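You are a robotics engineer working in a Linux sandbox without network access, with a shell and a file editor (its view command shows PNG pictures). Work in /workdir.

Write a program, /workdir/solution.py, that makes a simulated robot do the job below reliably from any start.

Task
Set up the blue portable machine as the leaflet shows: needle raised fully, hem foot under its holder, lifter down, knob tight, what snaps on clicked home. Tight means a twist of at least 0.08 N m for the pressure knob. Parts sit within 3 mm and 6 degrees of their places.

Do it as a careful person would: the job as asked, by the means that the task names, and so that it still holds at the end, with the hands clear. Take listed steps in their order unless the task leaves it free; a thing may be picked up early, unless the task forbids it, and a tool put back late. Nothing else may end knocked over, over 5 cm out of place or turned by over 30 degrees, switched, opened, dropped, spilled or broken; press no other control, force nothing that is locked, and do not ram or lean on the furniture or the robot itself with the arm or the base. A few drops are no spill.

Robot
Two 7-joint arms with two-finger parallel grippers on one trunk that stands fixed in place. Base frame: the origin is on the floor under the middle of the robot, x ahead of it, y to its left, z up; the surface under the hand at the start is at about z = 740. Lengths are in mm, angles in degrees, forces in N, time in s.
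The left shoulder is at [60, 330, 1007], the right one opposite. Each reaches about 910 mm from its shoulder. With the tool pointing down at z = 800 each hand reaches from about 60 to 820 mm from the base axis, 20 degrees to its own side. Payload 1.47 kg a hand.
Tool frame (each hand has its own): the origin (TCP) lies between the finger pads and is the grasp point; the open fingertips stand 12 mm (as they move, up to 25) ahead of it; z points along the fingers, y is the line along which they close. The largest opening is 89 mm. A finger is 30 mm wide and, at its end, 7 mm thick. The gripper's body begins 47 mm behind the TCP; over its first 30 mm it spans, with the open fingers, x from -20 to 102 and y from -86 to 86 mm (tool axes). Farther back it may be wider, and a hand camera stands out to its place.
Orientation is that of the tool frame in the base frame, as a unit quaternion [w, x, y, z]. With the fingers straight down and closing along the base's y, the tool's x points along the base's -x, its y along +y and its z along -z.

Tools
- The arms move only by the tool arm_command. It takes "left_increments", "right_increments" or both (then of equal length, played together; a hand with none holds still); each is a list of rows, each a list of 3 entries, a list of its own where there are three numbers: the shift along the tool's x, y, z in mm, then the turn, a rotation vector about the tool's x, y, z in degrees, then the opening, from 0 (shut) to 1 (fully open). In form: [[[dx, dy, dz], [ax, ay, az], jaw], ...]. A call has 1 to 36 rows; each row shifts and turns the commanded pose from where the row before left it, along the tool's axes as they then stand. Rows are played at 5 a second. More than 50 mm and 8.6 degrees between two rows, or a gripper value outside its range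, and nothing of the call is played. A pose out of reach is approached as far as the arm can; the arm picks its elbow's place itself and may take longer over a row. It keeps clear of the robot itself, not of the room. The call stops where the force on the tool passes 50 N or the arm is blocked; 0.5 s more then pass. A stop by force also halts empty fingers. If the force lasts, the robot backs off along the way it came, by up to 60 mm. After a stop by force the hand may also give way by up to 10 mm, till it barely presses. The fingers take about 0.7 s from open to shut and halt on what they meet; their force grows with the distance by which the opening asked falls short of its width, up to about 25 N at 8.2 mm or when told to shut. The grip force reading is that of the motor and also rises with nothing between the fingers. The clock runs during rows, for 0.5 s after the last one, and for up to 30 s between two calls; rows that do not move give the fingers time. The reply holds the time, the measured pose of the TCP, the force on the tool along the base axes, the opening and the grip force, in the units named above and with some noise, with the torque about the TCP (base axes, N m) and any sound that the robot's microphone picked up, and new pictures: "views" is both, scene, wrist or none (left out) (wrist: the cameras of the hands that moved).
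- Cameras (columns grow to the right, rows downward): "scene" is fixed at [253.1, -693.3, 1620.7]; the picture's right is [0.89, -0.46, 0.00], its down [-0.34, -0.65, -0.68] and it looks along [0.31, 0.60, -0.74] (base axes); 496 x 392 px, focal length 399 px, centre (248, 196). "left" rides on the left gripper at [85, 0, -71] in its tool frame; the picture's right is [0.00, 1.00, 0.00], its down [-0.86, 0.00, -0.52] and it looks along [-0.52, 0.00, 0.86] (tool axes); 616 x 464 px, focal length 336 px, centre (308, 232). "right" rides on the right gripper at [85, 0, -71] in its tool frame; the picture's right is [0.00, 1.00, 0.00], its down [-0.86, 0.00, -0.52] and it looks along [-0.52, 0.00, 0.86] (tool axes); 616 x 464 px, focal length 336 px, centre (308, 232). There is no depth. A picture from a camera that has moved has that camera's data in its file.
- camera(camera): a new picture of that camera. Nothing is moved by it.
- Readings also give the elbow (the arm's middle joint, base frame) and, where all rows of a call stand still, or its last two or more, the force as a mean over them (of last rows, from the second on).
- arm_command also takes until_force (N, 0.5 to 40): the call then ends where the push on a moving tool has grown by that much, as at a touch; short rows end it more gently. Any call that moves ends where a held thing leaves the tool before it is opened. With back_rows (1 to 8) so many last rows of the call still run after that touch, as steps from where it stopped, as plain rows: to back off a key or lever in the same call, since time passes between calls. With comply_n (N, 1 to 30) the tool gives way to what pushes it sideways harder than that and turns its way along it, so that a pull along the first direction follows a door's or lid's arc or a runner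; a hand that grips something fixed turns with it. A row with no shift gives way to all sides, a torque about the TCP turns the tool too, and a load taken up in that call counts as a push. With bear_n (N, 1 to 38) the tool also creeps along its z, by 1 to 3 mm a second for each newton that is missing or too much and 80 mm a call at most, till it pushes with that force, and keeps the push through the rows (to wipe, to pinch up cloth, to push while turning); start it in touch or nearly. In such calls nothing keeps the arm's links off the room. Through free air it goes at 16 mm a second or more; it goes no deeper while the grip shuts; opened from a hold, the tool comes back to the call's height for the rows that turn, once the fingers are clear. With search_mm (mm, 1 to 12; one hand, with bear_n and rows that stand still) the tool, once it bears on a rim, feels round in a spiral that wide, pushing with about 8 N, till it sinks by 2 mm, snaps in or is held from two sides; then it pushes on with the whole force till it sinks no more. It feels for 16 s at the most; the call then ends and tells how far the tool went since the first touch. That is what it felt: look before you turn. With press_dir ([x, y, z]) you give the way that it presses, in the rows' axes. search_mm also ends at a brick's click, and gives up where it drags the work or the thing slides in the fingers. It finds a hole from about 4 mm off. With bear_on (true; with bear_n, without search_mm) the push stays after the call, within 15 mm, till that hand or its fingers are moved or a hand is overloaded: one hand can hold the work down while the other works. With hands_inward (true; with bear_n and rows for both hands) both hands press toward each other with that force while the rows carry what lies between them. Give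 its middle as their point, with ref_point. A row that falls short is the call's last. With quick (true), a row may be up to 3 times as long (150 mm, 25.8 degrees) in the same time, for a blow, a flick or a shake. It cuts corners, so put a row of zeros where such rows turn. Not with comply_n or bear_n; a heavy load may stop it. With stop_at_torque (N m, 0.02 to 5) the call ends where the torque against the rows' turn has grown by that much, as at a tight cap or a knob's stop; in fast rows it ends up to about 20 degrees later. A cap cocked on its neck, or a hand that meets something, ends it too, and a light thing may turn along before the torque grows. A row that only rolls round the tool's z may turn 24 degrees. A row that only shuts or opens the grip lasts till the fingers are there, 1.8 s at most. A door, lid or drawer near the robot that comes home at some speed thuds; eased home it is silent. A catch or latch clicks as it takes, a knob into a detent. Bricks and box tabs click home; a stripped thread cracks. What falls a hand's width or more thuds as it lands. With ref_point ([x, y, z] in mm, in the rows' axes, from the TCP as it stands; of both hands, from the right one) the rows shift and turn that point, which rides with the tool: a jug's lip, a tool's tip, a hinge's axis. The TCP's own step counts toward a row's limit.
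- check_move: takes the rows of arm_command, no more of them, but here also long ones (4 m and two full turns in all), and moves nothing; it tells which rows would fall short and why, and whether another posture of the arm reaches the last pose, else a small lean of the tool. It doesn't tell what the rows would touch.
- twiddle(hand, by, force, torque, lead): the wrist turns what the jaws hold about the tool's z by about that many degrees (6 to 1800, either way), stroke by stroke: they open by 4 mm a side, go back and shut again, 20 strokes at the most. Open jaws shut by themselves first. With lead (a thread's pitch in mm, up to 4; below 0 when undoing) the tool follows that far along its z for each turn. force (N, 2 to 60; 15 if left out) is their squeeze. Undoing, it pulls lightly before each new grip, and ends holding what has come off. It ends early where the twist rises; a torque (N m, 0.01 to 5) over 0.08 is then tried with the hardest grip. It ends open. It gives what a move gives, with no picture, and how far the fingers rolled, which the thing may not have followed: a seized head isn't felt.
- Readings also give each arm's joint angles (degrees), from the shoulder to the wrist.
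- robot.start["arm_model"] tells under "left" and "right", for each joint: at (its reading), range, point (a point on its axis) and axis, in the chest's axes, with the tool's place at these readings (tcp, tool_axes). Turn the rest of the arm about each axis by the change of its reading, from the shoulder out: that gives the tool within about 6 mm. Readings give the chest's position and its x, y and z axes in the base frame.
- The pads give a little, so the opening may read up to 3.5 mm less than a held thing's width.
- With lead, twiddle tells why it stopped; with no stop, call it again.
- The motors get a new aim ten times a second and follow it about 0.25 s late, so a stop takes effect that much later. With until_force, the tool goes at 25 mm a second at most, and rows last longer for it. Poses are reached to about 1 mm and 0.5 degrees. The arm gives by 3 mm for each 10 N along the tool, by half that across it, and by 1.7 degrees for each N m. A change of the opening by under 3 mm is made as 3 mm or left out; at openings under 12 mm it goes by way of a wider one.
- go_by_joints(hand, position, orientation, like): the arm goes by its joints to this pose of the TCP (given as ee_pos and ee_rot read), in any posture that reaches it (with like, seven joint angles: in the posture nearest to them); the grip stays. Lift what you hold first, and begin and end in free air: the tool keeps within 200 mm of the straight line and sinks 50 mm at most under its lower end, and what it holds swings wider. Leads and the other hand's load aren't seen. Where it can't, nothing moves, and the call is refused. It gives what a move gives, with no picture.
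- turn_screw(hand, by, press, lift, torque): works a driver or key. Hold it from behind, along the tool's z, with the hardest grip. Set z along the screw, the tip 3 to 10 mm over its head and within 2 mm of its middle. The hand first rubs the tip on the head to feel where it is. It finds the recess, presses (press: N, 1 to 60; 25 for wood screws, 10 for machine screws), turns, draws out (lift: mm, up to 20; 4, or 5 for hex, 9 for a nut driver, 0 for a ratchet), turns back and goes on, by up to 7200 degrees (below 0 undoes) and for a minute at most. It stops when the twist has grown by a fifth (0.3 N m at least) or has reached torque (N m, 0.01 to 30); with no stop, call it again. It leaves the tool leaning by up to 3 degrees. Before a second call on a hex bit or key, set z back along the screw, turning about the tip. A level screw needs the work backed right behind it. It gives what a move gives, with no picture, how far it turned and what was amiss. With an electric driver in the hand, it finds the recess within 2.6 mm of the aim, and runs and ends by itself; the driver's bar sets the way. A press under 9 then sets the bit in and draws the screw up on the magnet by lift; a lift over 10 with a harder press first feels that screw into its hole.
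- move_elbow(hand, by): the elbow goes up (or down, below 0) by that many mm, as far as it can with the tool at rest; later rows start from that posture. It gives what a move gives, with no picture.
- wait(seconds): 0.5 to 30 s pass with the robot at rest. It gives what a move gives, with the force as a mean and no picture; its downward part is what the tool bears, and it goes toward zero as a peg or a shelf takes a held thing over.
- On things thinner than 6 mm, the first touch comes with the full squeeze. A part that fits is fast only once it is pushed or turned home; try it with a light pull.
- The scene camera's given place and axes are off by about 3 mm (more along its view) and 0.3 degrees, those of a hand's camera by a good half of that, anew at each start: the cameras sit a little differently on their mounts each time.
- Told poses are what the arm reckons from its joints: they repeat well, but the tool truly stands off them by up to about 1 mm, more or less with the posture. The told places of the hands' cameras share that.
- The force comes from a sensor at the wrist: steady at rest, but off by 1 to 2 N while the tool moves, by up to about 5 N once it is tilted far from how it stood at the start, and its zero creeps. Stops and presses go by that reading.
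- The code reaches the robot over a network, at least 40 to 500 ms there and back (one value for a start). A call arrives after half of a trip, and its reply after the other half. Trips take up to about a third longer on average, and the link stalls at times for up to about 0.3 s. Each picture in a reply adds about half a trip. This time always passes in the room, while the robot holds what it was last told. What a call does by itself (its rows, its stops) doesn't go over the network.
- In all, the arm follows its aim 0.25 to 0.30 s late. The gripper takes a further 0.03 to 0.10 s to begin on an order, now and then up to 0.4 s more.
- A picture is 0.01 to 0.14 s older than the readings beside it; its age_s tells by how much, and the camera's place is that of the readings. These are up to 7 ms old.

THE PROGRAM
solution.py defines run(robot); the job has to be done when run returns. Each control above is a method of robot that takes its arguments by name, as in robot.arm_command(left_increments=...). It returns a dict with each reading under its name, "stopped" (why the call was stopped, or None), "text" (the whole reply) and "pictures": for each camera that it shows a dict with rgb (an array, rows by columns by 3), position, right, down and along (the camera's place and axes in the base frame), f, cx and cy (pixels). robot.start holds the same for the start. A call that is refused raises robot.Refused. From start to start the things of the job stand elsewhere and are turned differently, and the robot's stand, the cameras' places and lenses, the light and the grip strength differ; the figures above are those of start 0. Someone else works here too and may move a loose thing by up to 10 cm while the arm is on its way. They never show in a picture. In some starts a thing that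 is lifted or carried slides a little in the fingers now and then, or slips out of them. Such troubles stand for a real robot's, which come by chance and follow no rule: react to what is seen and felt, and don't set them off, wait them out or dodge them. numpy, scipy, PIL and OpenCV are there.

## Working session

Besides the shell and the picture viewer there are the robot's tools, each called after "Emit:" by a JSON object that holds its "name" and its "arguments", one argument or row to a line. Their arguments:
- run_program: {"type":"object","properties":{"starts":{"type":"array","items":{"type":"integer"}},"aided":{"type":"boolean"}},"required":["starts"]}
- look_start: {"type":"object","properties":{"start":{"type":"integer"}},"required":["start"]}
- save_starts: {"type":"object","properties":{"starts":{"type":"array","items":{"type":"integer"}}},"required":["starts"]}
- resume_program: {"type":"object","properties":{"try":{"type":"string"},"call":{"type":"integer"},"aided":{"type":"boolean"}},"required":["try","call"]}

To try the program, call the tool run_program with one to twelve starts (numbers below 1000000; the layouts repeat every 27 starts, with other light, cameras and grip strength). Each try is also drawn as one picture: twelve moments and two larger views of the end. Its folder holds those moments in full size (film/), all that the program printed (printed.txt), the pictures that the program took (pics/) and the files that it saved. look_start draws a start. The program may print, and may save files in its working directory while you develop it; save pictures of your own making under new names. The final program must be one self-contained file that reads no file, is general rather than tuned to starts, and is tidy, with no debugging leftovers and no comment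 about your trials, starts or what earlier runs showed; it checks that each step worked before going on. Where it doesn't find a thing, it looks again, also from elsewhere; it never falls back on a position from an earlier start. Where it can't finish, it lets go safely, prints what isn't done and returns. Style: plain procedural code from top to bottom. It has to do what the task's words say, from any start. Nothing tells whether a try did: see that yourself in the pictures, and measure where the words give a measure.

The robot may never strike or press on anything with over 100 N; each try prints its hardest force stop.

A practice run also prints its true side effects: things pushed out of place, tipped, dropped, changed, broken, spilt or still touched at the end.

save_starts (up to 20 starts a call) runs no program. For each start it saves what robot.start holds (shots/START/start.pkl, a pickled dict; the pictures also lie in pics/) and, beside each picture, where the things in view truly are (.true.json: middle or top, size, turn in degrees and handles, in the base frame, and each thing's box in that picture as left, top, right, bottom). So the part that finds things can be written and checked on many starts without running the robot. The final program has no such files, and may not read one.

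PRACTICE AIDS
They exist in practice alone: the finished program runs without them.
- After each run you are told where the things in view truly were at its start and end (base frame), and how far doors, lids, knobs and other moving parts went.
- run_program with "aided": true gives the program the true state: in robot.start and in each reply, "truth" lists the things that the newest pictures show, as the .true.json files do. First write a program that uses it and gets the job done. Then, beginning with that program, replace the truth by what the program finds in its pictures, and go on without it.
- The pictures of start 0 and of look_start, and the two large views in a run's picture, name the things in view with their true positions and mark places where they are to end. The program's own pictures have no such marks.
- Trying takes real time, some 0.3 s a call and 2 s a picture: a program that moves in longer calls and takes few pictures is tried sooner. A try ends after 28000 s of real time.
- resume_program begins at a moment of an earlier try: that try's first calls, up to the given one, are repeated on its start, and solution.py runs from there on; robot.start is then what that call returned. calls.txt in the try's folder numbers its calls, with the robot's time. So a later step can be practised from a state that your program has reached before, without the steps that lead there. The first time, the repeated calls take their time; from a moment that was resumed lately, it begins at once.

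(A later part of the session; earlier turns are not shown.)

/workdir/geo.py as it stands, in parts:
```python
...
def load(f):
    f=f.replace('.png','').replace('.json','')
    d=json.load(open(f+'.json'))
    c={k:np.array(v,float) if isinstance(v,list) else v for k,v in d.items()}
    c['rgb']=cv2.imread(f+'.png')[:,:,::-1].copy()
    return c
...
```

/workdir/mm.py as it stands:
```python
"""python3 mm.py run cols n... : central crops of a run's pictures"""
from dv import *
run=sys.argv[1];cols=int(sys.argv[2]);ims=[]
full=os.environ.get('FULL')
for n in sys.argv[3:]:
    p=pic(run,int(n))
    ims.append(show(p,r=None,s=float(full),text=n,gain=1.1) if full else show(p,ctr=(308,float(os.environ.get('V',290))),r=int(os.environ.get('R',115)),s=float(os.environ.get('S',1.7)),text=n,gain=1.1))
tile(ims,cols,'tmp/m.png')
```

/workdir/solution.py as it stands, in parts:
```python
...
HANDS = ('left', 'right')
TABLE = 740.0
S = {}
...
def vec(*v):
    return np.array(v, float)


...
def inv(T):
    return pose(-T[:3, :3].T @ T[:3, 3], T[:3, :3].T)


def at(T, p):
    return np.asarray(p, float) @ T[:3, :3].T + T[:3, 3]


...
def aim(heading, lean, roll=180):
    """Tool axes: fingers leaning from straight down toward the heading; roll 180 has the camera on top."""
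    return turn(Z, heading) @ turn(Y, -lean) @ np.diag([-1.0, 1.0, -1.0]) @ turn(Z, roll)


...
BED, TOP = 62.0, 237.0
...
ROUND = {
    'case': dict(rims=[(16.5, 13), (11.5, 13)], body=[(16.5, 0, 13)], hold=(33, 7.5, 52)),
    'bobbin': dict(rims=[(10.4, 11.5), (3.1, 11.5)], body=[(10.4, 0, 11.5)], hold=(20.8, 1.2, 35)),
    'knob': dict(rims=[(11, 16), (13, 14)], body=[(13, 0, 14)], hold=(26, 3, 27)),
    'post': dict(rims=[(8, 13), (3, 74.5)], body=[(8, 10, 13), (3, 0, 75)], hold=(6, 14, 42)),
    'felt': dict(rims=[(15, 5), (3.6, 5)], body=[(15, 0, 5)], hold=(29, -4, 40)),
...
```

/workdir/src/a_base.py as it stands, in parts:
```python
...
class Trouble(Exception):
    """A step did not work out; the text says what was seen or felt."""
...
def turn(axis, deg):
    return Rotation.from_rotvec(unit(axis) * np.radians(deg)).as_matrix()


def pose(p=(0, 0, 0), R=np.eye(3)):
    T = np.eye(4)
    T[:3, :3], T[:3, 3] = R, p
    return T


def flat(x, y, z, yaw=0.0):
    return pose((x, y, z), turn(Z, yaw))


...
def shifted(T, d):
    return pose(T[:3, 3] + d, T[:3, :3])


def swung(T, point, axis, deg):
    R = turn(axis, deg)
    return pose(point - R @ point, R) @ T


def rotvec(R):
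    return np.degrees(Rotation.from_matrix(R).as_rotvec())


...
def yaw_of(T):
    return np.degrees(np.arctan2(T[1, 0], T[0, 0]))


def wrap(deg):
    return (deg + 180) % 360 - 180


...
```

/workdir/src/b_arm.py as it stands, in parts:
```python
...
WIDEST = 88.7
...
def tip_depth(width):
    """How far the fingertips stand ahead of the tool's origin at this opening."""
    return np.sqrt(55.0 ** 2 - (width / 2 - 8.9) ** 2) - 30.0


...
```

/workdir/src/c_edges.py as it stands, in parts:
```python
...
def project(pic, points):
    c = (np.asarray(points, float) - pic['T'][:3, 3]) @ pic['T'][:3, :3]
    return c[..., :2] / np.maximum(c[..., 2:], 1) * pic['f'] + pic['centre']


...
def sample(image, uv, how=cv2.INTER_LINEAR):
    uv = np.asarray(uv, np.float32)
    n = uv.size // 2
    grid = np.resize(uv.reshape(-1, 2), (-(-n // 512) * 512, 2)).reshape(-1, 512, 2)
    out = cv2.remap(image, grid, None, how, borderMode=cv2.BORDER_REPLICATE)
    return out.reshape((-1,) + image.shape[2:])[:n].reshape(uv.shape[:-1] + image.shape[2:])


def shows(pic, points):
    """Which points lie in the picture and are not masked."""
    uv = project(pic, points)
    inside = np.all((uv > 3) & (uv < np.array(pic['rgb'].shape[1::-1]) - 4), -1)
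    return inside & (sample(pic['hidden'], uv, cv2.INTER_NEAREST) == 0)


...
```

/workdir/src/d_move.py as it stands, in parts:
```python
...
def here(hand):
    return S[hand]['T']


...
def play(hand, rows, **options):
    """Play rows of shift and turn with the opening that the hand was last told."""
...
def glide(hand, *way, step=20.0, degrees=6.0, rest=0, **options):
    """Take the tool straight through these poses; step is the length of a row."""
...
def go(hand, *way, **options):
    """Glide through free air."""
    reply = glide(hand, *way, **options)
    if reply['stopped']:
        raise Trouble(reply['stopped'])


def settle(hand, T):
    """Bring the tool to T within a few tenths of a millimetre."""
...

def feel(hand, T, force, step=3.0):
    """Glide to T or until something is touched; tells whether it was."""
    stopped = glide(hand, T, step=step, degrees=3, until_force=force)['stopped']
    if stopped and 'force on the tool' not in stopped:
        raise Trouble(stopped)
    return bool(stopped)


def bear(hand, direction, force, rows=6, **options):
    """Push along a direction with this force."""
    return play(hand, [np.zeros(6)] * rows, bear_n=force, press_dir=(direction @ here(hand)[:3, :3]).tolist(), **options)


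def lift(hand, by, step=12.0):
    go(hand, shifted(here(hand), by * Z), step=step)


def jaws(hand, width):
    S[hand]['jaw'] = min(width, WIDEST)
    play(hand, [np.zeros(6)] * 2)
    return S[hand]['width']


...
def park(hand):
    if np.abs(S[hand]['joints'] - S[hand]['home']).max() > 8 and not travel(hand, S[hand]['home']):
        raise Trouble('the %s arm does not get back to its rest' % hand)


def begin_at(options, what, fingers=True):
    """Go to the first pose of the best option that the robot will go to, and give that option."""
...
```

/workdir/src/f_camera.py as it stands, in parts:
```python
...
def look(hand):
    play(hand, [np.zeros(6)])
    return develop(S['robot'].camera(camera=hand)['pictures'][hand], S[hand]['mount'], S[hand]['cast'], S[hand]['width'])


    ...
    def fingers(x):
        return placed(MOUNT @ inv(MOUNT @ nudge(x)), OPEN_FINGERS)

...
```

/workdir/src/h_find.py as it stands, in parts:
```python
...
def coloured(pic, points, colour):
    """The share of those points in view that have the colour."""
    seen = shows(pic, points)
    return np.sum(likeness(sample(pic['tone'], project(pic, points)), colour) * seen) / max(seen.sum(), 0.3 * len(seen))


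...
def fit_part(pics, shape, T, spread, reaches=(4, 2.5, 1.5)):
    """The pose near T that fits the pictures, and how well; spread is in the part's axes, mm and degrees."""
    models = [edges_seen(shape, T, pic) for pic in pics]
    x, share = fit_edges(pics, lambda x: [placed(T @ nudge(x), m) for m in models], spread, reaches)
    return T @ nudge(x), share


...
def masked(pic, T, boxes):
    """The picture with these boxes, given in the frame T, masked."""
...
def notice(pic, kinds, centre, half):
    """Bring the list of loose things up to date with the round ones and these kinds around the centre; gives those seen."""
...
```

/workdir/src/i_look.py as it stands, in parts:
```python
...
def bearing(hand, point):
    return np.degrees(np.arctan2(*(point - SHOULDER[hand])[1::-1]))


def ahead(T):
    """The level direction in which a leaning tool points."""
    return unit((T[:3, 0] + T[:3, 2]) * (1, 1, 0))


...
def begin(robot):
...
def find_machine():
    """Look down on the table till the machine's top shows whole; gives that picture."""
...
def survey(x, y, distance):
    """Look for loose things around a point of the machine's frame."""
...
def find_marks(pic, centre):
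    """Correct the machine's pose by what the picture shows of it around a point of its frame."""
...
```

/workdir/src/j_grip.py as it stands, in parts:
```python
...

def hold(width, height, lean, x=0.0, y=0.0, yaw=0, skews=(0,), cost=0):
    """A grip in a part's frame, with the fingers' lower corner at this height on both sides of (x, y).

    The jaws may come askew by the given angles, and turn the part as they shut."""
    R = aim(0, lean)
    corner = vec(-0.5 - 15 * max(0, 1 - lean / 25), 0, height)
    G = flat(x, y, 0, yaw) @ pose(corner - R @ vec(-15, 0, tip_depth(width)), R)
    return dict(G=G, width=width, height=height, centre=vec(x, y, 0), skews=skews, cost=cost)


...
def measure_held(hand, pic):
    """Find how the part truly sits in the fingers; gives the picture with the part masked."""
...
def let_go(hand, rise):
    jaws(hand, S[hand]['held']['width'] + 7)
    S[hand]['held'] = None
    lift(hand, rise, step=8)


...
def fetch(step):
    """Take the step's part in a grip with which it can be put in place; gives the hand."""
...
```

```bash
cd /workdir; grep -h -E 'heard|seat|target|as was asked' runs/009_start0/printed.txt runs/010_start0/printed.txt runs/012_start0/printed.txt | cut -c1-170 | head -60; grep -h -B5 -A2 heard runs/009_start0/printed.txt | cut -c1-110 | head -40;  FULL=0.6 python3 mm.py 12 5 0 1 2 3 4 5 6 7 8 9
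```

```text
target (643, 36.2, 784) [642.95  34.62 784.01] 0.8
seat [632.22  34.65 811.88]
  #37 t48 l [632.2  34.4 813. ] F [0.1 0.  0.8] T [ 0.03 -0.01  0.  ] w 31.3 stopped in row 10 (left hand): the force on the tool changed by as much as was asked; the com
target (643, 36.2, 784) [642.87  36.41 783.99] 0.6052631578947368
seat [632.41  36.77 819.45]
target (693.8, -183.4, 978.5) [ 692.83 -184.83  978.5 ] 1.0
seat [ 690.25 -183.74 1008.67]
  #108 t130 l [ 690.6 -183.1 1010.9] F [ 0.9  0.7 -0.3] T [-0.01  0.05 -0.03] w 19.5 stopped in row 7 (left hand): the force on the tool changed by as much as was asked; 
target (699.5, -81.2, 987) [699.46 -82.04 986.95] 0.6226415094339622
seat [ 693.97  -83.63 1019.42]
  #158 t192 r [ 694.3  -83.9 1022.6] F [-0.5 -0.1  0.7] T [ 0.01 -0.04  0.  ] w 5.3 stopped in row 5 (right hand): the force on the tool changed by as much as was asked; 
  #170 t208 r [ 693.5  -83.9 1021.2] F [-5.6 -3.1 17.4] T [-0.05  0.12  0.03] w 5.3 heard: snap
target (699.5, -81.2, 990) [699.5 -81.2 990. ] 0.0
seat [ 694.91  -82.78 1014.72]
  #209 t254 r [ 694.3  -83.3 1035. ] F [ 0.7 -0.3 -0.8] T [-0.01 -0.08 -0.02] w 28.5 stopped in row 17 (right hand): the force on the tool changed by as much as was asked
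target (699.5, -81.2, 990) [700.33 -81.75 990.  ] 0.25
seat [ 695.31  -83.03 1037.16]
  #244 t301 r [ 695.3  -83.2 1039.5] F [-0.6 -0.4  0.5] T [ 0.03 -0.03  0.01] w 29.1 stopped in row 21 (right hand): the force on the tool changed by as much as was asked
target (699.5, -81.2, 995) [700.22 -81.01 995.01] 0.8478260869565217
seat [ 694.34  -82.3  1068.93]
  #281 t347 r [ 694.1  -82.7 1085.1] F [-1.2 -1.5  0.8] T [-0.05  0.01 -0.03] w 14.3 stopped in row 4 (right hand): the force on the tool changed by as much as was asked;
  #286 t354 r [ 693.9  -81.1 1078. ] F [-0.3 -0.4 -0.1] T [ 0.05 -0.04  0.02] w 14.3 heard: pop
  #165 t201 r [ 694.2  -83.9 1022.3] F [-3.2 -1.3 10.7] T [-0.03  0.02 -0.01] w 5.3 
  #166 t202 r [ 694.1  -83.9 1022.3] F [-4.  -1.7 12.7] T [-0.03  0.03 -0.01] w 5.3 
  #167 t204 r [ 694.1  -83.9 1022.2] F [-4.1 -2.  13.6] T [-0.04  0.04 -0.01] w 5.3 
  #168 t205 r [ 694.   -83.9 1022.2] F [-4.9 -2.4 15.4] T [-0.05  0.05  0.  ] w 5.3 
  #169 t206 r [ 694.   -83.9 1022.1] F [-5.3 -2.5 16.3] T [-0.07  0.05 -0.01] w 5.3 
  #170 t208 r [ 693.5  -83.9 1021.2] F [-5.6 -3.1 17.4] T [-0.05  0.12  0.03] w 5.3 heard: snap
  #171 t209 r [ 693.7  -83.9 1021.3] F [-3.  -1.7 12.7] T [-0.03  0.08  0.01] w 5.3 
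  #172 t210 r [ 693.6  -83.9 1021.1] F [-0.3 -0.2  0. ] T [ 0.02 -0.03  0.01] w 12.1 
--
  #281 t347 r [ 694.1  -82.7 1085.1] F [-1.2 -1.5  0.8] T [-0.05  0.01 -0.03] w 14.3 stopped in row 4 (right h
  #282 t348 r [ 694.3  -82.2 1085.9] F [-0.9 -2.   2.8] T [-0.05 -0.02 -0.02] w 14.3 
  #283 t350 r [ 694.4  -82.1 1085.8] F [-1.6 -2.4  4.3] T [-0.07 -0.02 -0.03] w 14.3 
  #284 t351 r [ 694.4  -82.3 1085.6] F [-1.9 -2.7  5.9] T [-0.06 -0.01 -0.01] w 14.3 
  #285 t352 r [ 694.3  -82.8 1085. ] F [-1.9 -2.5  6.6] T [-0.05  0.    0.  ] w 14.3 
  #286 t354 r [ 693.9  -81.1 1078. ] F [-0.3 -0.4 -0.1] T [ 0.05 -0.04  0.02] w 14.3 heard: pop
  #287 t355 r [ 694.1  -81.6 1076.2] F [-0.2 -0.3  0.1] T [ 0.04 -0.01  0.02] w 14.3 
  #288 t356 r [ 693.9  -83.4 1075. ] F [-2.  -2.1  0. ] T [-0.03 -0.01 -0.01] w 14.3 
```

View /workdir/tmp/m.png

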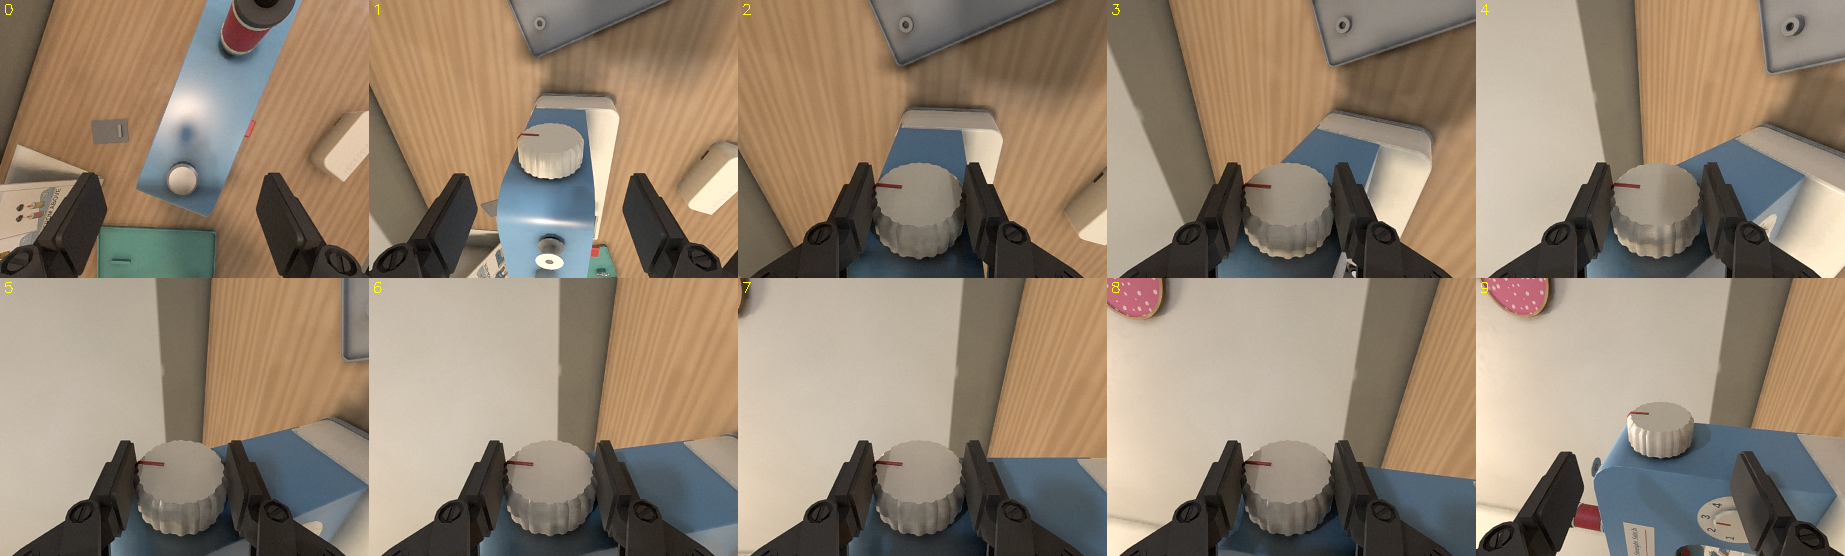

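```bash
cd /workdir; ls runs/011_start0 | head -20; grep -v '^$' runs/011_start0/printed.txt | cut -c1-150 | sed -n '20,75p'; grep -v '^$' runs/012_start0/printed.txt | cut -c1-150 | sed -n '1,12p;44,64p'
```

```text
calls.txt
film
film.png
pics
printed.txt
solution.py
  #17 t391 l [708.9 265.7 841. ] F [ 0.5 -0.9 -1.1] T [0.11 0.01 0.05 0.01] w 25.7 
  #18 t392 l [709.  265.3 841. ] F [ 0.7 -0.7 -0.6] T [ 0.08  0.07  0.04 -0.  ] w 25.7 
  #19 P2 picture left w 25.7
  #20 t394 l [ 729.7  192.6 1041.1] F [ 0.2 -1.  -0.3] T [ 0.11  0.03  0.07 -0.01] w 25.7 
  #21 t395 l [ 722.4   83.8 1056.3] F [ 0.4 -1.6 -0.4] T [0.2  0.05 0.08 0.  ] w 25.7 
  #22 t396 l [ 721.5   85.3 1036. ] F [ 0.5 -0.8 -0.4] T [ 0.09  0.07  0.03 -0.  ] w 25.7 
  #23 t397 l [ 721.6   85.2 1036.3] F [ 0.5 -0.7 -0.4] T [ 0.08  0.07  0.03 -0.01] w 25.7 
  #24 P3 picture left w 25.7
stud [698.34  39.43 978.74] 1.0
  #25 t400 l [ 700.4   39.7 1036.4] F [ 0.1 -1.  -0.7] T [ 0.14 -0.02  0.06  0.  ] w 25.7 
  #26 t401 l [ 699.2   40.5 1026.1] F [ 0.3 -1.2 -0.5] T [0.17 0.02 0.08 0.01] w 25.7 
  #27 t402 l [ 699.2   40.5 1026. ] F [ 0.4 -1.2 -0.5] T [0.16 0.03 0.08 0.  ] w 25.7 
  #28 t404 l [ 700.5   40.  1026. ] F [ 0.3 -1.1 -0.8] T [ 0.16  0.    0.08 -0.  ] w 25.7 
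  #29 t405 l [ 699.3   39.9 1026.1] F [ 0.  -1.1 -0.4] T [ 0.15 -0.01  0.07  0.  ] w 25.7 
seat on washer [ 699.64   40.18 1011.22]
  #30 t407 l [ 700.1   40.4 1018.4] F [ 1.  -1.6  0.4] T [ 0.21  0.    0.11 -0.01] w 25.7 stopped in row 8 (left hand): the force on the tool changed 
  #31 t408 l [ 700.1   40.4 1018.4] F [ 0.7 -1.6  0.1] T [ 0.18  0.03  0.12 -0.02] w 25.7 
  #32 t412 l [ 699.2   38.3 1018.2] F [ 1.5  2.6 -0.9] T [ 0.13  0.03  0.04 -0.03] w 25.7 
turned -89.76693457438647
  #33 t414 l [ 699.2   38.3 1018.2] F [ 1.8  2.3 -1. ] T [ 0.12  0.    0.04 -0.02] w 25.7 
  #34 t415 l [ 698.6   37.3 1017.9] F [ 0.1 -0.8 -0.3] T [0.09 0.01 0.01 0.  ] w 34.4 
  #35 t416 l [ 698.7   37.4 1018. ] F [ 0.1 -0.8 -0.3] T [ 0.08  0.01  0.01 -0.  ] w 34.4 
  #36 P4 picture left w 34.4
   truth foot lifter 0.3 [661.0, -26.0, 890.0]
  #37 t420 l [ 699.5   38.9 1019.1] F [ 0.1 -1.3 -0.4] T [0.17 0.   0.07 0.01] w 34.4 
  #38 t421 l [ 699.5   40.2 1018.7] F [ 0.4 -1.  -0.1] T [0.13 0.05 0.07 0.  ] w 34.4 
  #39 t422 l [ 699.5   40.3 1018.5] F [ 0.3 -1.1 -0.1] T [0.14 0.04 0.07 0.  ] w 34.4 
  #40 t423 l [ 699.3   40.4 1019.3] F [ 0.4 -0.6  0.1] T [ 0.07  0.07  0.05 -0.  ] w 34.4 
  #41 t424 l [ 699.4   40.3 1019.5] F [ 0.5 -0.8  0. ] T [ 0.06  0.05  0.04 -0.  ] w 26.0 
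  #42 t429 l [ 699.2   39.  1019.2] F [-0.5 -0.4 -0.2] T [ 0.05  0.06 -0.02 -0.  ] w 26.0 
turned -90.26400598542617
  #43 t430 l [ 699.2   39.  1019.2] F [-1.  -0.8 -0.3] T [ 0.05  0.07 -0.02 -0.01] w 26.0 
  #44 t431 l [ 699.2   39.  1019.2] F [ 0.3 -0.8 -0.4] T [ 0.07  0.05 -0.01 -0.  ] w 34.1 
  #45 t435 l [ 699.2   40.  1018.7] F [ 0.5 -1.1 -0.4] T [0.14 0.04 0.07 0.01] w 34.1 
  #46 t436 l [ 699.3   40.4 1018.1] F [ 0.5 -1.1 -0.5] T [0.16 0.04 0.08 0.  ] w 34.1 
  #47 t437 l [ 699.4   40.6 1019.1] F [ 0.5 -0.7 -0.6] T [0.11 0.03 0.05 0.01] w 34.1 
  #48 t438 l [ 700.2   39.8 1019.3] F [ 0.5 -0.6 -0.7] T [0.09 0.02 0.04 0.01] w 34.1 
  #49 t440 l [ 699.9   40.1 1018.9] F [-0.9 -0.3 -1. ] T [ 0.18  0.    0.09 -0.  ] w 25.7 
  #50 t444 l [ 699.2   38.6 1018.4] F [-0.3  0.  -0.3] T [ 0.1   0.09  0.   -0.02] w 25.7 
turned -89.73704360271121
  #51 t445 l [ 699.3   38.6 1018.4] F [ 0.  -0.7 -0.3] T [ 0.11  0.09  0.   -0.02] w 25.7 
  #52 t447 l [ 699.3   38.6 1018.5] F [ 0.6 -0.9 -0.3] T [ 0.1   0.07 -0.02  0.  ] w 34.4 
  #53 t450 l [ 699.1   40.9 1018.7] F [ 0.2 -0.9 -0.4] T [ 0.12  0.    0.06 -0.  ] w 34.4 
  #54 t451 l [ 699.2   38.6 1018.6] F [ 0.3 -1.1 -0.4] T [0.15 0.02 0.07 0.01] w 34.4 
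  #55 t452 l [ 700.2   40.7 1018.3] F [ 0.5 -1.4 -0.2] T [ 0.18  0.07  0.1  -0.  ] w 34.4 
  #56 t453 l [ 700.1   39.9 1019.3] F [ 0.8 -1.1 -0.3] T [0.15 0.09 0.08 0.01] w 34.4 
  #57 t455 l [ 700.    40.2 1019.3] F [ 0.  -0.2 -0.4] T [0.19 0.1  0.08 0.02] w 26.0 
  #58 t459 l [ 699.1   38.7 1019. ] F [ 2.5  2.6 -0.4] T [ 0.25  0.09  0.   -0.  ] w 26.0 
turned -90.28540523032251
  #59 t460 l [ 699.1   38.7 1019. ] F [ 2.4  2.6 -0.3] T [ 0.25  0.09  0.   -0.  ] w 26.0 
  #60 t462 l [ 699.    38.7 1019. ] F [ 0.6 -1.2 -0.5] T [ 0.13  0.08 -0.02  0.  ] w 34.1 
  #61 t463 l [ 699.1   38.8 1019. ] F [ 0.6 -1.2 -0.5] T [ 0.12  0.07 -0.01 -0.  ] w 34.1 
  #62 P5 picture left w 34.1
   truth foot lifter 0.3 [661.0, -26.0, 890.0]
  #63 t467 l [ 697.6   39.2 1017.8] F [ 0.6 -1.2 -0.7] T [0.18 0.03 0.09 0.  ] w 34.1 
  #64 t468 l [ 699.4   39.9 1018.3] F [ 0.6 -1.2 -0.5] T [0.17 0.05 0.09 0.  ] w 34.1 
mount left [1.8, 0.04, -0.17, -0.025, 0.083, -0.035]
mount right [2.25, -0.8, -2.97, 0.016, 0.1, 0.107]
  #1 t688 l [ 700.1   40.1 1020.8] F [ 1.  -1.3 -0.7] T [0.18 0.08 0.1  0.  ] w 34.4 
  #2 t691 l [ 699.9   39.8 1015.1] F [ 0.8 -1.8 -0.3] T [ 0.24  0.09  0.13 -0.  ] w 34.4 
  #3 t692 l [ 699.9   40.2 1015.1] F [ 0.3 -0.5 -0.2] T [0.26 0.07 0.1  0.03] w 25.7 
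  #4 t696 l [ 698.9   38.5 1014.6] F [ 0.3  0.9 -0.4] T [ 0.19  0.05 -0.03  0.03] w 25.7 
turned -89.53831102364134 0.03451659556872196
  #5 t697 l [ 699.    37.8 1015.3] F [ 0.7 -1.6 -0.7] T [ 0.16  0.08 -0.01  0.  ] w 34.4 
  #6 t700 l [ 700.    39.7 1015.1] F [ 0.9 -1.8 -0.5] T [0.25 0.08 0.13 0.  ] w 34.4 
  #7 t701 l [ 699.7   40.2 1015. ] F [ 0.9 -1.4 -0.4] T [ 0.24  0.1   0.14 -0.01] w 25.7 
  #8 t704 l [ 698.9   38.5 1014.7] F [-0.4  0.8 -0.5] T [ 0.2   0.08 -0.04  0.03] w 26.0 
turned -90.01701115676619 0.0336040151367456
  #32 t754 l [ 698.8   37.9 1053.7] F [ 0.8 -1.4 -0.2] T [ 0.16  0.09 -0.02  0.01] w 88.7 
  #33 P0 picture left w 88.7
   truth foot lifter 0.3 [661.0, -26.0, 890.0]
  #34 t756 l [ 698.6   36.9 1093.1] F [ 0.7 -1.3 -0.3] T [ 0.15  0.09 -0.02  0.01] w 88.7 
  #35 t758 l [ 439.7  313.9 1130. ] F [ 1.4 -1.7 -0.2] T [ 0.21  0.13  0.13 -0.  ] w 88.7 
  #36 t761 r [ 544.2 -269.5 1078.4] F [-0.1 -0.6  0.4] T [ 0.12 -0.01  0.03 -0.  ] w 88.3 
  #37 t764 r [ 624.5 -261.1 1097.7] F [ 0.1 -0.9  0.1] T [ 0.15  0.    0.02 -0.01] w 88.3 
  #38 t765 r [ 691.8 -249.1  998.8] F [ 0.3 -1.1  0.2] T [0.15 0.03 0.   0.01] w 88.7 
  #39 t766 r [ 691.7 -248.8  998.8] F [ 0.1 -0.9  0.2] T [ 0.15  0.01  0.02 -0.01] w 88.3 
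  #40 P1 picture right w 88.3
   truth balance wheel 7.8 [698.0, -239.0, 926.0]
  #41 t768 r [ 696.6 -249.4  939.5] F [ 0.  -0.7  0.7] T [ 0.11  0.    0.01 -0.  ] w 88.7 
  #42 t769 r [ 696.9 -248.9  938.3] F [ 0.1 -0.9  0.1] T [ 0.15  0.02  0.02 -0.01] w 88.7 
  #43 t770 r [ 697.  -248.7  939.5] F [ 0.  -1.1  0.1] T [ 0.17  0.    0.03 -0.01] w 88.7 
  #44 t771 r [ 696.8 -248.7  938.3] F [ 0.2 -1.1  0.2] T [ 0.18  0.03  0.02 -0.  ] w 88.3 
  #45 t772 r [ 697.  -248.9  938.3] F [ 0.3 -1.   0.3] T [ 0.17  0.02  0.02 -0.  ] w 55.5 
  #46 t774 r [ 697.  -248.9  938.3] F [ 0.3 -1.1  0.2] T [0.16 0.04 0.01 0.  ] w 55.5 
  #47 P2 picture right w 55.5
   truth balance wheel 7.6 [698.0, -239.0, 926.0]
   truth foot lifter 0.3 [661.0, -26.0, 890.0]
  #48 t776 r [ 692.  -248.8  936.6] F [2.2 0.7 0.1] T [ 0.24 -0.01  0.15 -0.01] w 55.5 
```

```bash
cd /workdir; grep -v '^$' runs/012_start0/printed.txt | cut -c1-190 | sed -n '22,44p'; sed -n '/^def glide/,/^def jaws/p' runs/012_start0/solution.py | head -50
```

```text
turned -90.2694304646305 0.04290163000889714
  #17 t724 l [ 699.5   38.3 1014.3] F [ 1.  -1.1 -0.2] T [ 0.13  0.13 -0.05  0.01] w 34.7 
  #18 t728 l [ 699.8   38.  1014.1] F [ 1.  -1.4 -0.3] T [ 0.18  0.11  0.11 -0.01] w 34.7 
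  #19 t730 l [ 699.    40.  1014.1] F [-2.5  1.7  0.1] T [0.18 0.04 0.09 0.  ] w 25.7 
  #20 t733 l [ 698.8   39.3 1013.7] F [-1.4  1.5  0.7] T [ 0.21  0.34 -0.02 -0.09] w 25.7 
turned -90.00230022808486 -0.09211121707783758
  #21 t735 l [ 698.7   36.  1014.8] F [ 0.9 -1.4  0.1] T [ 0.19  0.11 -0.02  0.  ] w 34.1 
  #22 t738 l [ 700.2   39.8 1014.2] F [ 0.9 -1.5 -0.5] T [ 0.21  0.09  0.12 -0.  ] w 34.1 
  #23 t740 l [ 700.    40.2 1014.2] F [ 0.2 -0.2 -0.5] T [ 0.25  0.12  0.14 -0.  ] w 25.7 
  #24 t743 l [ 699.8   37.4 1014. ] F [ 2.5 -1.8 -0.3] T [ 0.15  0.05 -0.16  0.16] w 25.7 stopped in row 12 (left hand): the torque grew by the amount asked; the commanded pose is now the me
turned -80.72145855514933 0.15744468552274296
  #25 t744 l [ 699.8   37.4 1014. ] F [ 4.3 -3.  -0.2] T [ 0.07  0.17  0.11 -0.15] w 25.7 
yaw -62.550008488626055 -0.1504201520285631
  #26 t746 l [ 699.7   37.4 1014. ] F [ 3.4 -2.9 -0.4] T [ 0.11  0.09  0.31 -0.29] w 25.7 
yaw -64.1039312088319 -0.28982599055914743
  #27 t747 l [ 699.7   37.2 1014. ] F [ 3.3 -2.6 -0.3] T [ 0.12  0.06  0.22 -0.2 ] w 26.0 
yaw -66.10730720845058 -0.19804286166717125
  #28 t749 l [ 699.6   36.9 1014. ] F [ 4.  -3.5 -0.4] T [ 0.14 -0.01  0.12 -0.08] w 26.0 
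yaw -68.50599985429662 -0.07775258196003904
  #29 t750 l [ 699.2   37.9 1014.1] F [ 0.5 -1.7 -0.2] T [ 0.2   0.07  0.01 -0.  ] w 34.1 
  #30 t751 l [ 698.8   38.  1053.4] F [ 0.7 -1.3 -0.4] T [ 0.15  0.08 -0.01  0.  ] w 34.1 
  #31 t753 l [ 698.8   37.9 1053.8] F [ 0.6 -1.4 -0.2] T [ 0.16  0.07 -0.01  0.01] w 88.7 
  #32 t754 l [ 698.8   37.9 1053.7] F [ 0.8 -1.4 -0.2] T [ 0.16  0.09 -0.02  0.01] w 88.7 
def glide(hand, *way, step=20.0, degrees=6.0, rest=0, **options):
    """Take the tool straight through these poses; step is the length of a row."""
    rows, last = [], here(hand)
    for T in way:
        for P in between(last, T, step, degrees):
            D, last = inv(last) @ P, P
            rows.append(np.r_[D[:3, 3], rotvec(D[:3, :3])])
    return play(hand, rows + [np.zeros(6)] * rest, **options)


def go(hand, *way, **options):
    """Glide through free air."""
    reply = glide(hand, *way, **options)
    if reply['stopped']:
        raise Trouble(reply['stopped'])


def settle(hand, T):
    """Bring the tool to T within a few tenths of a millimetre."""
    for _ in range(3):
        D = inv(here(hand)) @ T
        if np.linalg.norm(D[:3, 3]) < 0.25 and np.linalg.norm(rotvec(D[:3, :3])) < 0.3:
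            return
        go(hand, T, step=8, rest=1)


def jaws(hand, width):
```

```bash
cd /workdir; python3 - <<'E'
f='/workdir/src/d_move.py';s=open(f).read()
a=s.index("def settle(");b=s.index("def feel(")
s=s[:a]+'''def settle(hand, T):
    """Bring the tool to T within a few tenths of a millimetre."""
    for _ in range(3):
        D = inv(here(hand)) @ T
        miss = np.r_[D[:3, 3], rotvec(D[:3, :3])]
        if np.abs(miss).max() < 0.3:
            return
        if np.abs(miss).max() > 2:
            go(hand, T, step=8, rest=1)
        else:
            play(hand, [0.6 * miss, np.zeros(6)])


'''+s[b:]
open(f,'w').write(s)
f='/workdir/src/j_grip.py';s=open(f).read()
s=s.replace('''def hold(width''','''def corner_at(point, R, width):
    """The tool's pose, with these axes, that has the lower corners of the fingers on both sides of a point."""
    return pose(point - R @ vec(-15, 0, tip_depth(width)), R)


def hold(width''')
s=s.replace('''    R = aim(0, lean)
    corner = vec(-0.5 - 15 * max(0, 1 - lean / 25), 0, height)
    G = flat(x, y, 0, yaw) @ pose(corner - R @ vec(-15, 0, tip_depth(width)), R)
''','''    corner = vec(-0.5 - 15 * max(0, 1 - lean / 25), 0, height)
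    G = flat(x, y, 0, yaw) @ corner_at(corner, aim(0, lean), width)
''')
open(f,'w').write(s)
E
cat > src/k_place.py <<'E'


# ---------------------------------------------------------------- putting parts in place

def seat_way(step, T):
    """The poses from which the tool looks at a seat, stands over it, and is at it."""
    above = shifted(T, step['rise'] * Z)
    return [shifted(above, step['up'] * Z - step['back'] * ahead(T)), above, T]


def seat_options(step, hand, grip):
    seat, options = S['machine'] @ step['seat'] @ flat(0, step['slide'], 0), []
    straight = bearing(hand, seat[:3, 3]) - yaw_of(seat)
    for yaw in straight + np.arange(-60, 61, 10) if step['free'] else [0]:
        T = seat @ flat(0, 0, 0, yaw) @ grip['G']
        way = seat_way(step, T) + [swung(T, seat[:3, 3], Z, a) for a in step['swings']]
        options.append(dict(hand=hand, way=way, width=grip['width'] + 7, yaw=yaw, cost=0.4 * abs(yaw - straight) * step['free']))
    return options


def line_up(hand, step):
    """Bring the held part near its seat and measure both in one picture; gives the part's pose when it is there."""
    plan = begin_at(seat_options(step, hand, S[hand]['held']), 'the place of the ' + step['name'], False)
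    find_marks(measure_held(hand, look(hand)), step['seat'][:3, 3])
    return S['machine'] @ step['seat'] @ flat(0, step['slide'], 0, plan['yaw'])


def height_over(hand, P):
    """How high the held part is over the pose P."""
    return (here(hand) @ inv(S[hand]['held']['G']))[2, 3] - P[2, 3]


def lower(hand, step, P):
    """Lower the held part to P, feeling for the way in if it lands on a rim; gives how high it stays."""
    held = S[hand]['held']
    go(hand, shifted(P @ held['G'], step['rise'] * Z), rest=1)
    measure_held(hand, look(hand))
    T = P @ held['G']
    go(hand, shifted(T, (step['entry'] + 3) * Z), step=8, rest=1)
    settle(hand, shifted(T, (step['entry'] + 3) * Z))
    for _ in range(3):
        feel(hand, shifted(here(hand), (-step['past'] - height_over(hand, P)) * Z), 6)
        if height_over(hand, P) < step['stuck']:
            break
        bear(hand, -Z, 10, search_mm=4)
    return height_over(hand, P)


def push_home(hand, direction, force, clicks):
    """Push harder and harder till there are more than this many clicks; tells whether there are."""
    for share in (0.5, 0.75, 1):
        if S['clicks'] == clicks:
            bear(hand, direction, share * force, rows=8)
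    return S['clicks'] > clicks


def press_on(hand, step, P, force):
    """Press on the part at P with the fingertips, from over it; gives how high it then stands."""
    gap, y, height = step['press']
    T = corner_at(at(P, (0, y, height - 1)), here(hand)[:3, :3], gap)
    above = shifted(T, (here(hand)[2, 3] - T[2, 3]) * Z)
    go(hand, above)
    jaws(hand, gap)
    feel(hand, shifted(T, -4 * Z), 5, step=5)
    push_home(hand, -Z, force, S['clicks'])
    high = here(hand)[2, 3] - T[2, 3]
    go(hand, above, step=8)
    return high


def inspect(hand, step, P):
    """Step back from a part that was put at P and look at it; gives its true pose."""
    go(hand, shifted(here(hand), step['up'] * Z - step['back'] * ahead(here(hand))), rest=1)
    pic, shape = look(hand), PARTS[step['kind']]
    twist = 0.01 if step['kind'] in ROUND else 3
    Q, share = fit_part([masked(pic, S['machine'], BODY[:1] * (P[2, 3] < TABLE + 100))], shape, P, (2, 2, 2, 1, 1, twist), (6, 4, 2.5, 1.5))
    if share < 0.4:
        raise Trouble('the %s does not show in its place' % step['name'])
    return Q


def note_fitted(step, Q):
    seat = S['machine'] @ step['seat']
    D = inv(seat) @ Q
    if np.linalg.norm(D[:2, 3]) > 2.5 or abs(D[2, 3]) > 4 or (step['kind'] not in ROUND and abs(yaw_of(D)) > 5):
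        raise Trouble('the %s is not quite in its place' % step['name'])
    S['fitted'].append((step['kind'], step['seat'] @ flat(D[0, 3], D[1, 3], 0)))


def put_on(hand, step):
    """Set a part on or into its seat from above, and click it home if it snaps on."""
    P, clicks = line_up(hand, step), S['clicks']
    high = lower(hand, step, P)
    if high > step['stuck']:
        go(hand, shifted(P @ S[hand]['held']['G'], step['rise'] * Z), step=8)
        raise Trouble('the %s does not go in' % step['name'])
    if step['push']:
        push_home(hand, -Z, step['push'], clicks)
    let_go(hand, step['rise'] - height_over(hand, P))
    if step['push'] and S['clicks'] == clicks:
        press_on(hand, step, P, 32)
    note_fitted(step, inspect(hand, step, P))
    if step['push'] and S['clicks'] == clicks:
        print('The %s did not click.' % step['name'])


def twist_on(hand):
    """The twist with which a thing resists being turned clockwise, as seen from above."""
    z = here(hand)[:3, 2]
    return S[hand]['torque'] @ z / z[2]


def screw_on(hand, step):
    """Set the knob on its stud and turn it, stroke by stroke, till it is tight."""
    P, half = line_up(hand, step), step['swings'][0]
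    if lower(hand, step, P) > step['stuck']:
        go(hand, shifted(P @ S[hand]['held']['G'], step['rise'] * Z), step=8)
        raise Trouble('the knob does not go on its stud')
    middle, centre, width = here(hand), (here(hand) @ inv(S[hand]['held']['G']))[:3, 3], S[hand]['held']['width']
    start, angle, turned, tight = height_over(hand, P), 0, 0, False

    def arc_to(end):
        sunk = min(start, turned / 360)
        return [shifted(swung(middle, centre, Z, a), -sunk * Z) for a in np.linspace(angle, end, int(abs(end - angle) / 8) + 2)[1:]]

    slack = twist_on(hand)
    while not tight and turned < 3600:
        stopped = glide(hand, *arc_to(-half), degrees=8.5, stop_at_torque=0.1)['stopped']
        for _ in range(6 if stopped or twist_on(hand) - slack > 0.07 else 0):
            glide(hand, swung(here(hand), centre, Z, -1.5), rest=2)
            tight = twist_on(hand) - slack > 0.14
            if tight:
                break
        now = wrap(yaw_of(here(hand) @ inv(middle)))
        turned, angle = turned + angle - now, now
        S[hand]['held'] = None
        jaws(hand, width + 8)
        if not tight:
            go(hand, *arc_to(half), degrees=8.5)
            angle, slack = half, twist_on(hand)
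            if abs(jaws(hand, 0) - width) > 4:
                jaws(hand, width + 8)
                lift(hand, step['rise'])
                raise Trouble('the knob is not between the fingers')
    lift(hand, step['rise'], step=8)
    go(hand, shifted(middle, step['rise'] * Z))
    note_fitted(step, inspect(hand, step, P))
    if not tight:
        print('The knob did not get tight.')


def slide_on(hand, step):
    """Set the extension on its rail, a little left of the bed, and push it along till it clicks."""
    P, clicks = line_up(hand, step), S['clicks']
    if lower(hand, step, P) > step['stuck']:
        go(hand, shifted(P @ S[hand]['held']['G'], step['rise'] * Z), step=8)
        raise Trouble('the extension does not sit on its rail')
    let_go(hand, 45)
    jaws(hand, 0)
    M = S['machine']
    left, options = M[:3, 1], []
    for heading in range(-120, -59, 15):
        for lean in (35, 45, 60):
            T = corner_at(at(P, (20, 28.5, 14)), M[:3, :3] @ aim(heading, lean), 0)
            T = shifted(T, left * (30 * np.cos(np.radians(lean)) + 10))
            options.append(dict(hand=hand, way=[shifted(T, 60 * Z), T, shifted(T, -32 * left)], width=0, cost=2 * abs(heading + 90) + abs(lean - 45)))
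    above, T, end = begin_at(options, 'the side of the extension')['way']
    look(hand)
    go(hand, T)
    feel(hand, end, 5)
    push_home(hand, -left, step['push'], clicks)
    go(hand, T)
    go(hand, above, rest=1)
    pic = look(hand)
    Q, share = fit_part([pic], PARTS['extension'], M @ step['seat'], (3, 3, 1, 0.5, 0.5, 2), (8, 5, 2.5, 1.5))
    note_fitted(step, Q)
    if S['clicks'] == clicks:
        print('The extension did not click.')


def slip_under(hand, step):
    """Slide the foot, toe to the front, along the needle plate till it is under its holder."""
    P = line_up(hand, step)
    T, forward = P @ S[hand]['held']['G'], S['machine'][:3, 0]
    go(hand, shifted(T, 6 * Z - 32 * forward), rest=1)
    find_marks(measure_held(hand, look(hand)), step['seat'][:3, 3])
    P = S['machine'] @ step['seat']
    T = P @ S[hand]['held']['G']
    go(hand, shifted(T, 2.5 * Z - 30 * forward))
    if feel(hand, shifted(T, 2.5 * Z), 5):
        go(hand, shifted(T, 3 * Z - 30 * forward), seat_way(step, T)[0], step=8)
        raise Trouble('the foot meets something on its way under the holder')
    settle(hand, shifted(T, 2.5 * Z))
    look(hand)
    feel(hand, shifted(T, -2 * Z), 4, step=1.5)
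    lift(hand, 0.5)
    jaws(hand, S[hand]['held']['width'] + 4)
    S[hand]['held'] = None
    go(hand, shifted(T, 3 * Z), shifted(T, 4 * Z - 15 * forward), shifted(T, 12 * Z - 30 * forward), step=5)
    note_fitted(step, inspect(hand, dict(step, up=10, back=25), P))
E
cat > src/l_controls.py <<'E'


# ---------------------------------------------------------------- the wheel and the lifter

def mark_angle(pic):
    """The angle of the wheel's red mark, from the back over the top, in degrees."""
    angles = np.arange(0, 360.0, 1.0)
    rays = np.c_[np.cos(np.radians(angles)), 0 * angles, np.sin(np.radians(angles))]
    points = at(S['machine'], WHEEL + rays[:, None] * np.arange(13, 25, 1.0)[:, None])
    redness = np.mean(np.clip(sample(pic['tone'], project(pic, points))[..., 0] - 0.3, 0, 0.6) * shows(pic, points), 1)
    if redness.max() < 0.1:
        raise Trouble('the red mark of the wheel does not show')
    offsets = wrap(angles - angles[redness.argmax()])
    return angles[redness.argmax()] + np.average(offsets, weights=redness * (np.abs(offsets) < 15))


def wheel_pose(lean, back=0):
    """The tool's pose with its fingers around the wheel and its camera before the wheel's face."""
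    R = S['machine'][:3, :3] @ aim(0, lean, -90)
    return pose(at(S['machine'], WHEEL) - R[:, 2] * (13 + back), R)


def raise_needle():
    """Turn the wheel, its top toward the front, till its red mark is on top."""
    options = [dict(hand='right', way=[wheel_pose(lean, 55), wheel_pose(lean), wheel_pose(lean + 50), wheel_pose(lean + 100)],
                    width=WIDEST, cost=abs(lean - 5), lean=lean) for lean in range(-15, 36, 5)]
    first = begin_at(options, 'the wheel', False)['lean']
    hand, lean = 'right', first
    jaws(hand, WIDEST)
    find_marks(look(hand), WINDER)
    go(hand, wheel_pose(lean), step=10, rest=1)
    for _ in range(8):
        todo = (90 - mark_angle(look(hand)) + 45) % 360 - 45
        if abs(todo) < 3:
            break
        if lean + todo > first + 110:
            go(hand, *[wheel_pose(a) for a in np.linspace(lean, first, 14)[1:]])
            lean, todo = first, min(todo, 100)
        if not 50 < jaws(hand, 0) < 62:
            raise Trouble('the wheel is not between the fingers')
        go(hand, *[wheel_pose(a) for a in np.linspace(lean, lean + todo, int(abs(todo) / 5) + 2)[1:]], rest=1)
        lean += todo
        jaws(hand, WIDEST)
    go(hand, wheel_pose(lean, 55), step=10)
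    if abs(todo) >= 3:
        raise Trouble('the red mark of the wheel does not come to the top')


def paddle_at(angle):
    """The pose, in the room, of the lifter when it is turned down by this angle."""
    return S['machine'] @ pose(LIFTER, turn(Y, -angle))


def lifter_angle(pic):
    points = np.array([(x, y, 3.5) for x in np.arange(-57, -34, 3) for y in np.arange(-10, 11, 4)])
    angles = np.arange(-10, 71, 2)
    red = np.array([coloured(pic, at(paddle_at(a), points), 'red') for a in angles])
    if red.max() < 0.4:
        raise Trouble('the lifter does not show')
    return angles[red > red.max() - 0.1].mean()


def lower_lifter():
    """Press the lifter's paddle down along its arc with the shut fingers."""
    options = []
    for hand in HANDS:
        for lean in (84, 88, 92):
            way = [corner_at(at(paddle_at(a), (-53, 0, 3)), S['machine'][:3, :3] @ aim(0, lean), 0) for a in (-8, 20, 52)]
            options.append(dict(hand=hand, way=[shifted(way[0], -70 * ahead(way[0]))] + way, width=0, cost=abs(lean - 88), lean=lean))
    plan = begin_at(options, 'the lifter', False)
    hand, R = plan['hand'], plan['way'][0][:3, :3]
    jaws(hand, 0)
    lifter_angle(look(hand))
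    go(hand, plan['way'][1], step=10)
    for angle in range(0, 61, 5):
        if feel(hand, corner_at(at(paddle_at(angle), (-53, 0, 3)), R, 0), 15):
            break
    go(hand, shifted(here(hand), 6 * Z - 6 * ahead(here(hand))), shifted(here(hand), 10 * Z - 70 * ahead(here(hand))), step=10, rest=1)
    if lifter_angle(look(hand)) < 40:
        raise Trouble('the lifter does not stay down')
E
cat > src/m_job.py <<'E'


# ---------------------------------------------------------------- the job

def part_step(name, kind, seat, holds, entry, **more):
    """seat: the part's place in the machine's frame; entry: how high over it the part first meets the machine;
    stuck: from what height on it has not found its way in; push: the force that clicks it home;
    press: opening, y and height at which fingertips can press on it."""
    step = dict(name=name, kind=kind, seat=flat(*seat), holds=holds, entry=entry, stuck=3.5, past=2.5, rise=entry + 12,
                back=48, up=8, slide=0, free=seat[2] > TOP, swings=(), push=0, fit=put_on)
    return {**step, **more}


def part_steps():
    """The parts in the leaflet's order."""
    def holds(width, height, *leans):
        return [hold(width, height, lean, cost=25 * k) for k, lean in enumerate(leans)]

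    def on_post(side, z):
        return (*SOCKETS[side][:2], z)

    cover_holds = [hold(width, 3.8, lean, 0, RIB, yaw, (0, -15, 15, -30, 30), cost=abs(lean - 25))
                   for width, yaw in ((5.2, 0), (5.2, 180), (25.2, 90), (25.2, -90)) for lean in (10, 25, 38, 52)]
    extension_holds = [hold(57, 26, lean, x, 0, yaw, (0, -10, 10), cost=abs(x) + abs(lean - 25))
                       for yaw in (0, 180) for lean in (0, 25, 40, 55) for x in (0, -20, 20)]
    return [
        part_step('bobbin case', 'case', (0, 0, 38.5), holds(32.5, 7.5, 52), 6, rise=32, press=(24, 0, 13)),
        part_step('wound bobbin', 'bobbin', (0, 0, 42.2), holds(20.8, 6.5, 52), 9.5, rise=28, stuck=7, past=-3.8, thread='red'),
        part_step('hook cover', 'cover', (0, 0, 58.5), [hold(5.2, 3.8, 52, 1, RIB)], 4, back=62, stuck=2.8, push=16,
                  press=(0, 0, 3), **{'other holds': cover_holds}),
        part_step('bed extension', 'extension', (33, 71.5, 12), [h for h in extension_holds if h['G'][0, 0] > 0], 7, rise=25, slide=17,
                  back=70, up=35, push=24, fit=slide_on, **{'other holds': [h for h in extension_holds if h['G'][0, 0] < 0]}),
        part_step('empty bobbin', 'bobbin', WINDER, holds(20.8, 1.2, 40, 52, 64), 17.5, stuck=6, push=22, press=(8, 0, 11.5), thread=None),
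        part_step('pressure knob', 'knob', STUD, holds(26, 3, 27, 38), 15, stuck=10, swings=(45, -45), fit=screw_on),
        *[part_step(side + ' spool post', 'post', on_post(side, 238.5), holds(6, 14, 42, 54), 8.5, stuck=5.5, push=26, press=(8, 0, 13))
          for side in HANDS],
        *[part_step(side + ' felt', 'felt', on_post(side, 251.5), holds(29.5, -1.5, 40, 52), 62, press=(10, 0, 5)) for side in HANDS],
        *[part_step(colour + ' reel', 'reel', on_post(side, 256.5), holds(30, 14, 40, 52), 57, press=(10, 0, 42), thread=colour)
          for side, colour in zip(HANDS, ('red', 'yellow'))],
        *[part_step(side + ' spool cap', 'cap', on_post(side, 298.5), holds(14, 4.5, 40, 52), 15, stuck=11, push=18, press=(16, 0, 4))
          for side in HANDS],
        part_step('hem foot', 'foot', (47.5, 0.5, BED), [hold(14.5, -0.5, lean, 2, cost=lean - 66) for lean in (66, 70)], 0,
                  rise=2, back=60, up=22, fit=slip_under,
                  **{'other holds': [hold(14.5, -0.5, lean, 8, 0, yaw) for yaw in (0, 180) for lean in (25, 45)]}),
    ]


def fit(step):
    hand = fetch(step)
    for _ in range(3):
        hand = hand or fetch(step)
    if not hand:
        raise Trouble('the %s cannot be gripped as it has to be' % step['name'])
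    step['fit'](hand, step)


def persist(action, *what):
    """Do something, trying again after trouble."""
    for tries_left in range(5, -1, -1):
        try:
            return action(*what)
        except Trouble as trouble:
            if not tries_left:
                raise
            print('Trying again:', trouble)
            if isinstance(trouble, Moved):
                find_machine()


def run(robot):
    steps = part_steps()
    try:
        begin(robot)
        notice(find_machine(), PARTS, S['machine'][:3, 3], 450)
        for view in AROUND[2::-1]:
            survey(*view)
        for step in steps[:-1]:
            persist(fit, step)
        persist(raise_needle)
        persist(fit, steps[-1])
        persist(lower_lifter)
    except Trouble as trouble:
        print('Not done:', trouble)
    for hand in HANDS:
        park(hand)
E
python3 -c "
from dv import *
for r in (90,-90): print(r, aim(0,5,r)[:,0])
"; cat shots/0/pics/000_left.json | head -c 600; python3 -c "
import pickle
d=pickle.load(open('/workdir/shots/3/start.pkl','rb'));print(list(d));print(d['left_ee_pos'],d['left_ee_rot'])"
```

```text
90 [-0.  1. -0.]
-90 [-0. -1. -0.]
{"position": [273.2, 157.0, 1226.2], "right": [-0.0006, 1.0, 0.0014], "down": [0.8565, -0.0002, 0.5162], "along": [0.5162, 0.0014, -0.8565], "f": 336.3, "cx": 308.0, "cy": 232.0, "age_s": 0.117}['stopped', 'text', 'clock', 'left_ee_pos', 'left_ee_rot', 'left_ft_force', 'left_ft_torque', 'left_grip_width', 'left_grasp_force', 'left_joint angles', 'left_elbow', 'right_ee_pos', 'right_ee_rot', 'right_ft_force', 'right_ft_torque', 'right_grip_width', 'right_grasp_force', 'right_joint angles', 'right_elbow', 'chest position', 'chest axes', 'pictures', 'arm_model']
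[391.7, 246.0, 1093.9] [0.001, 0.0, 1.0, 0.0]
```

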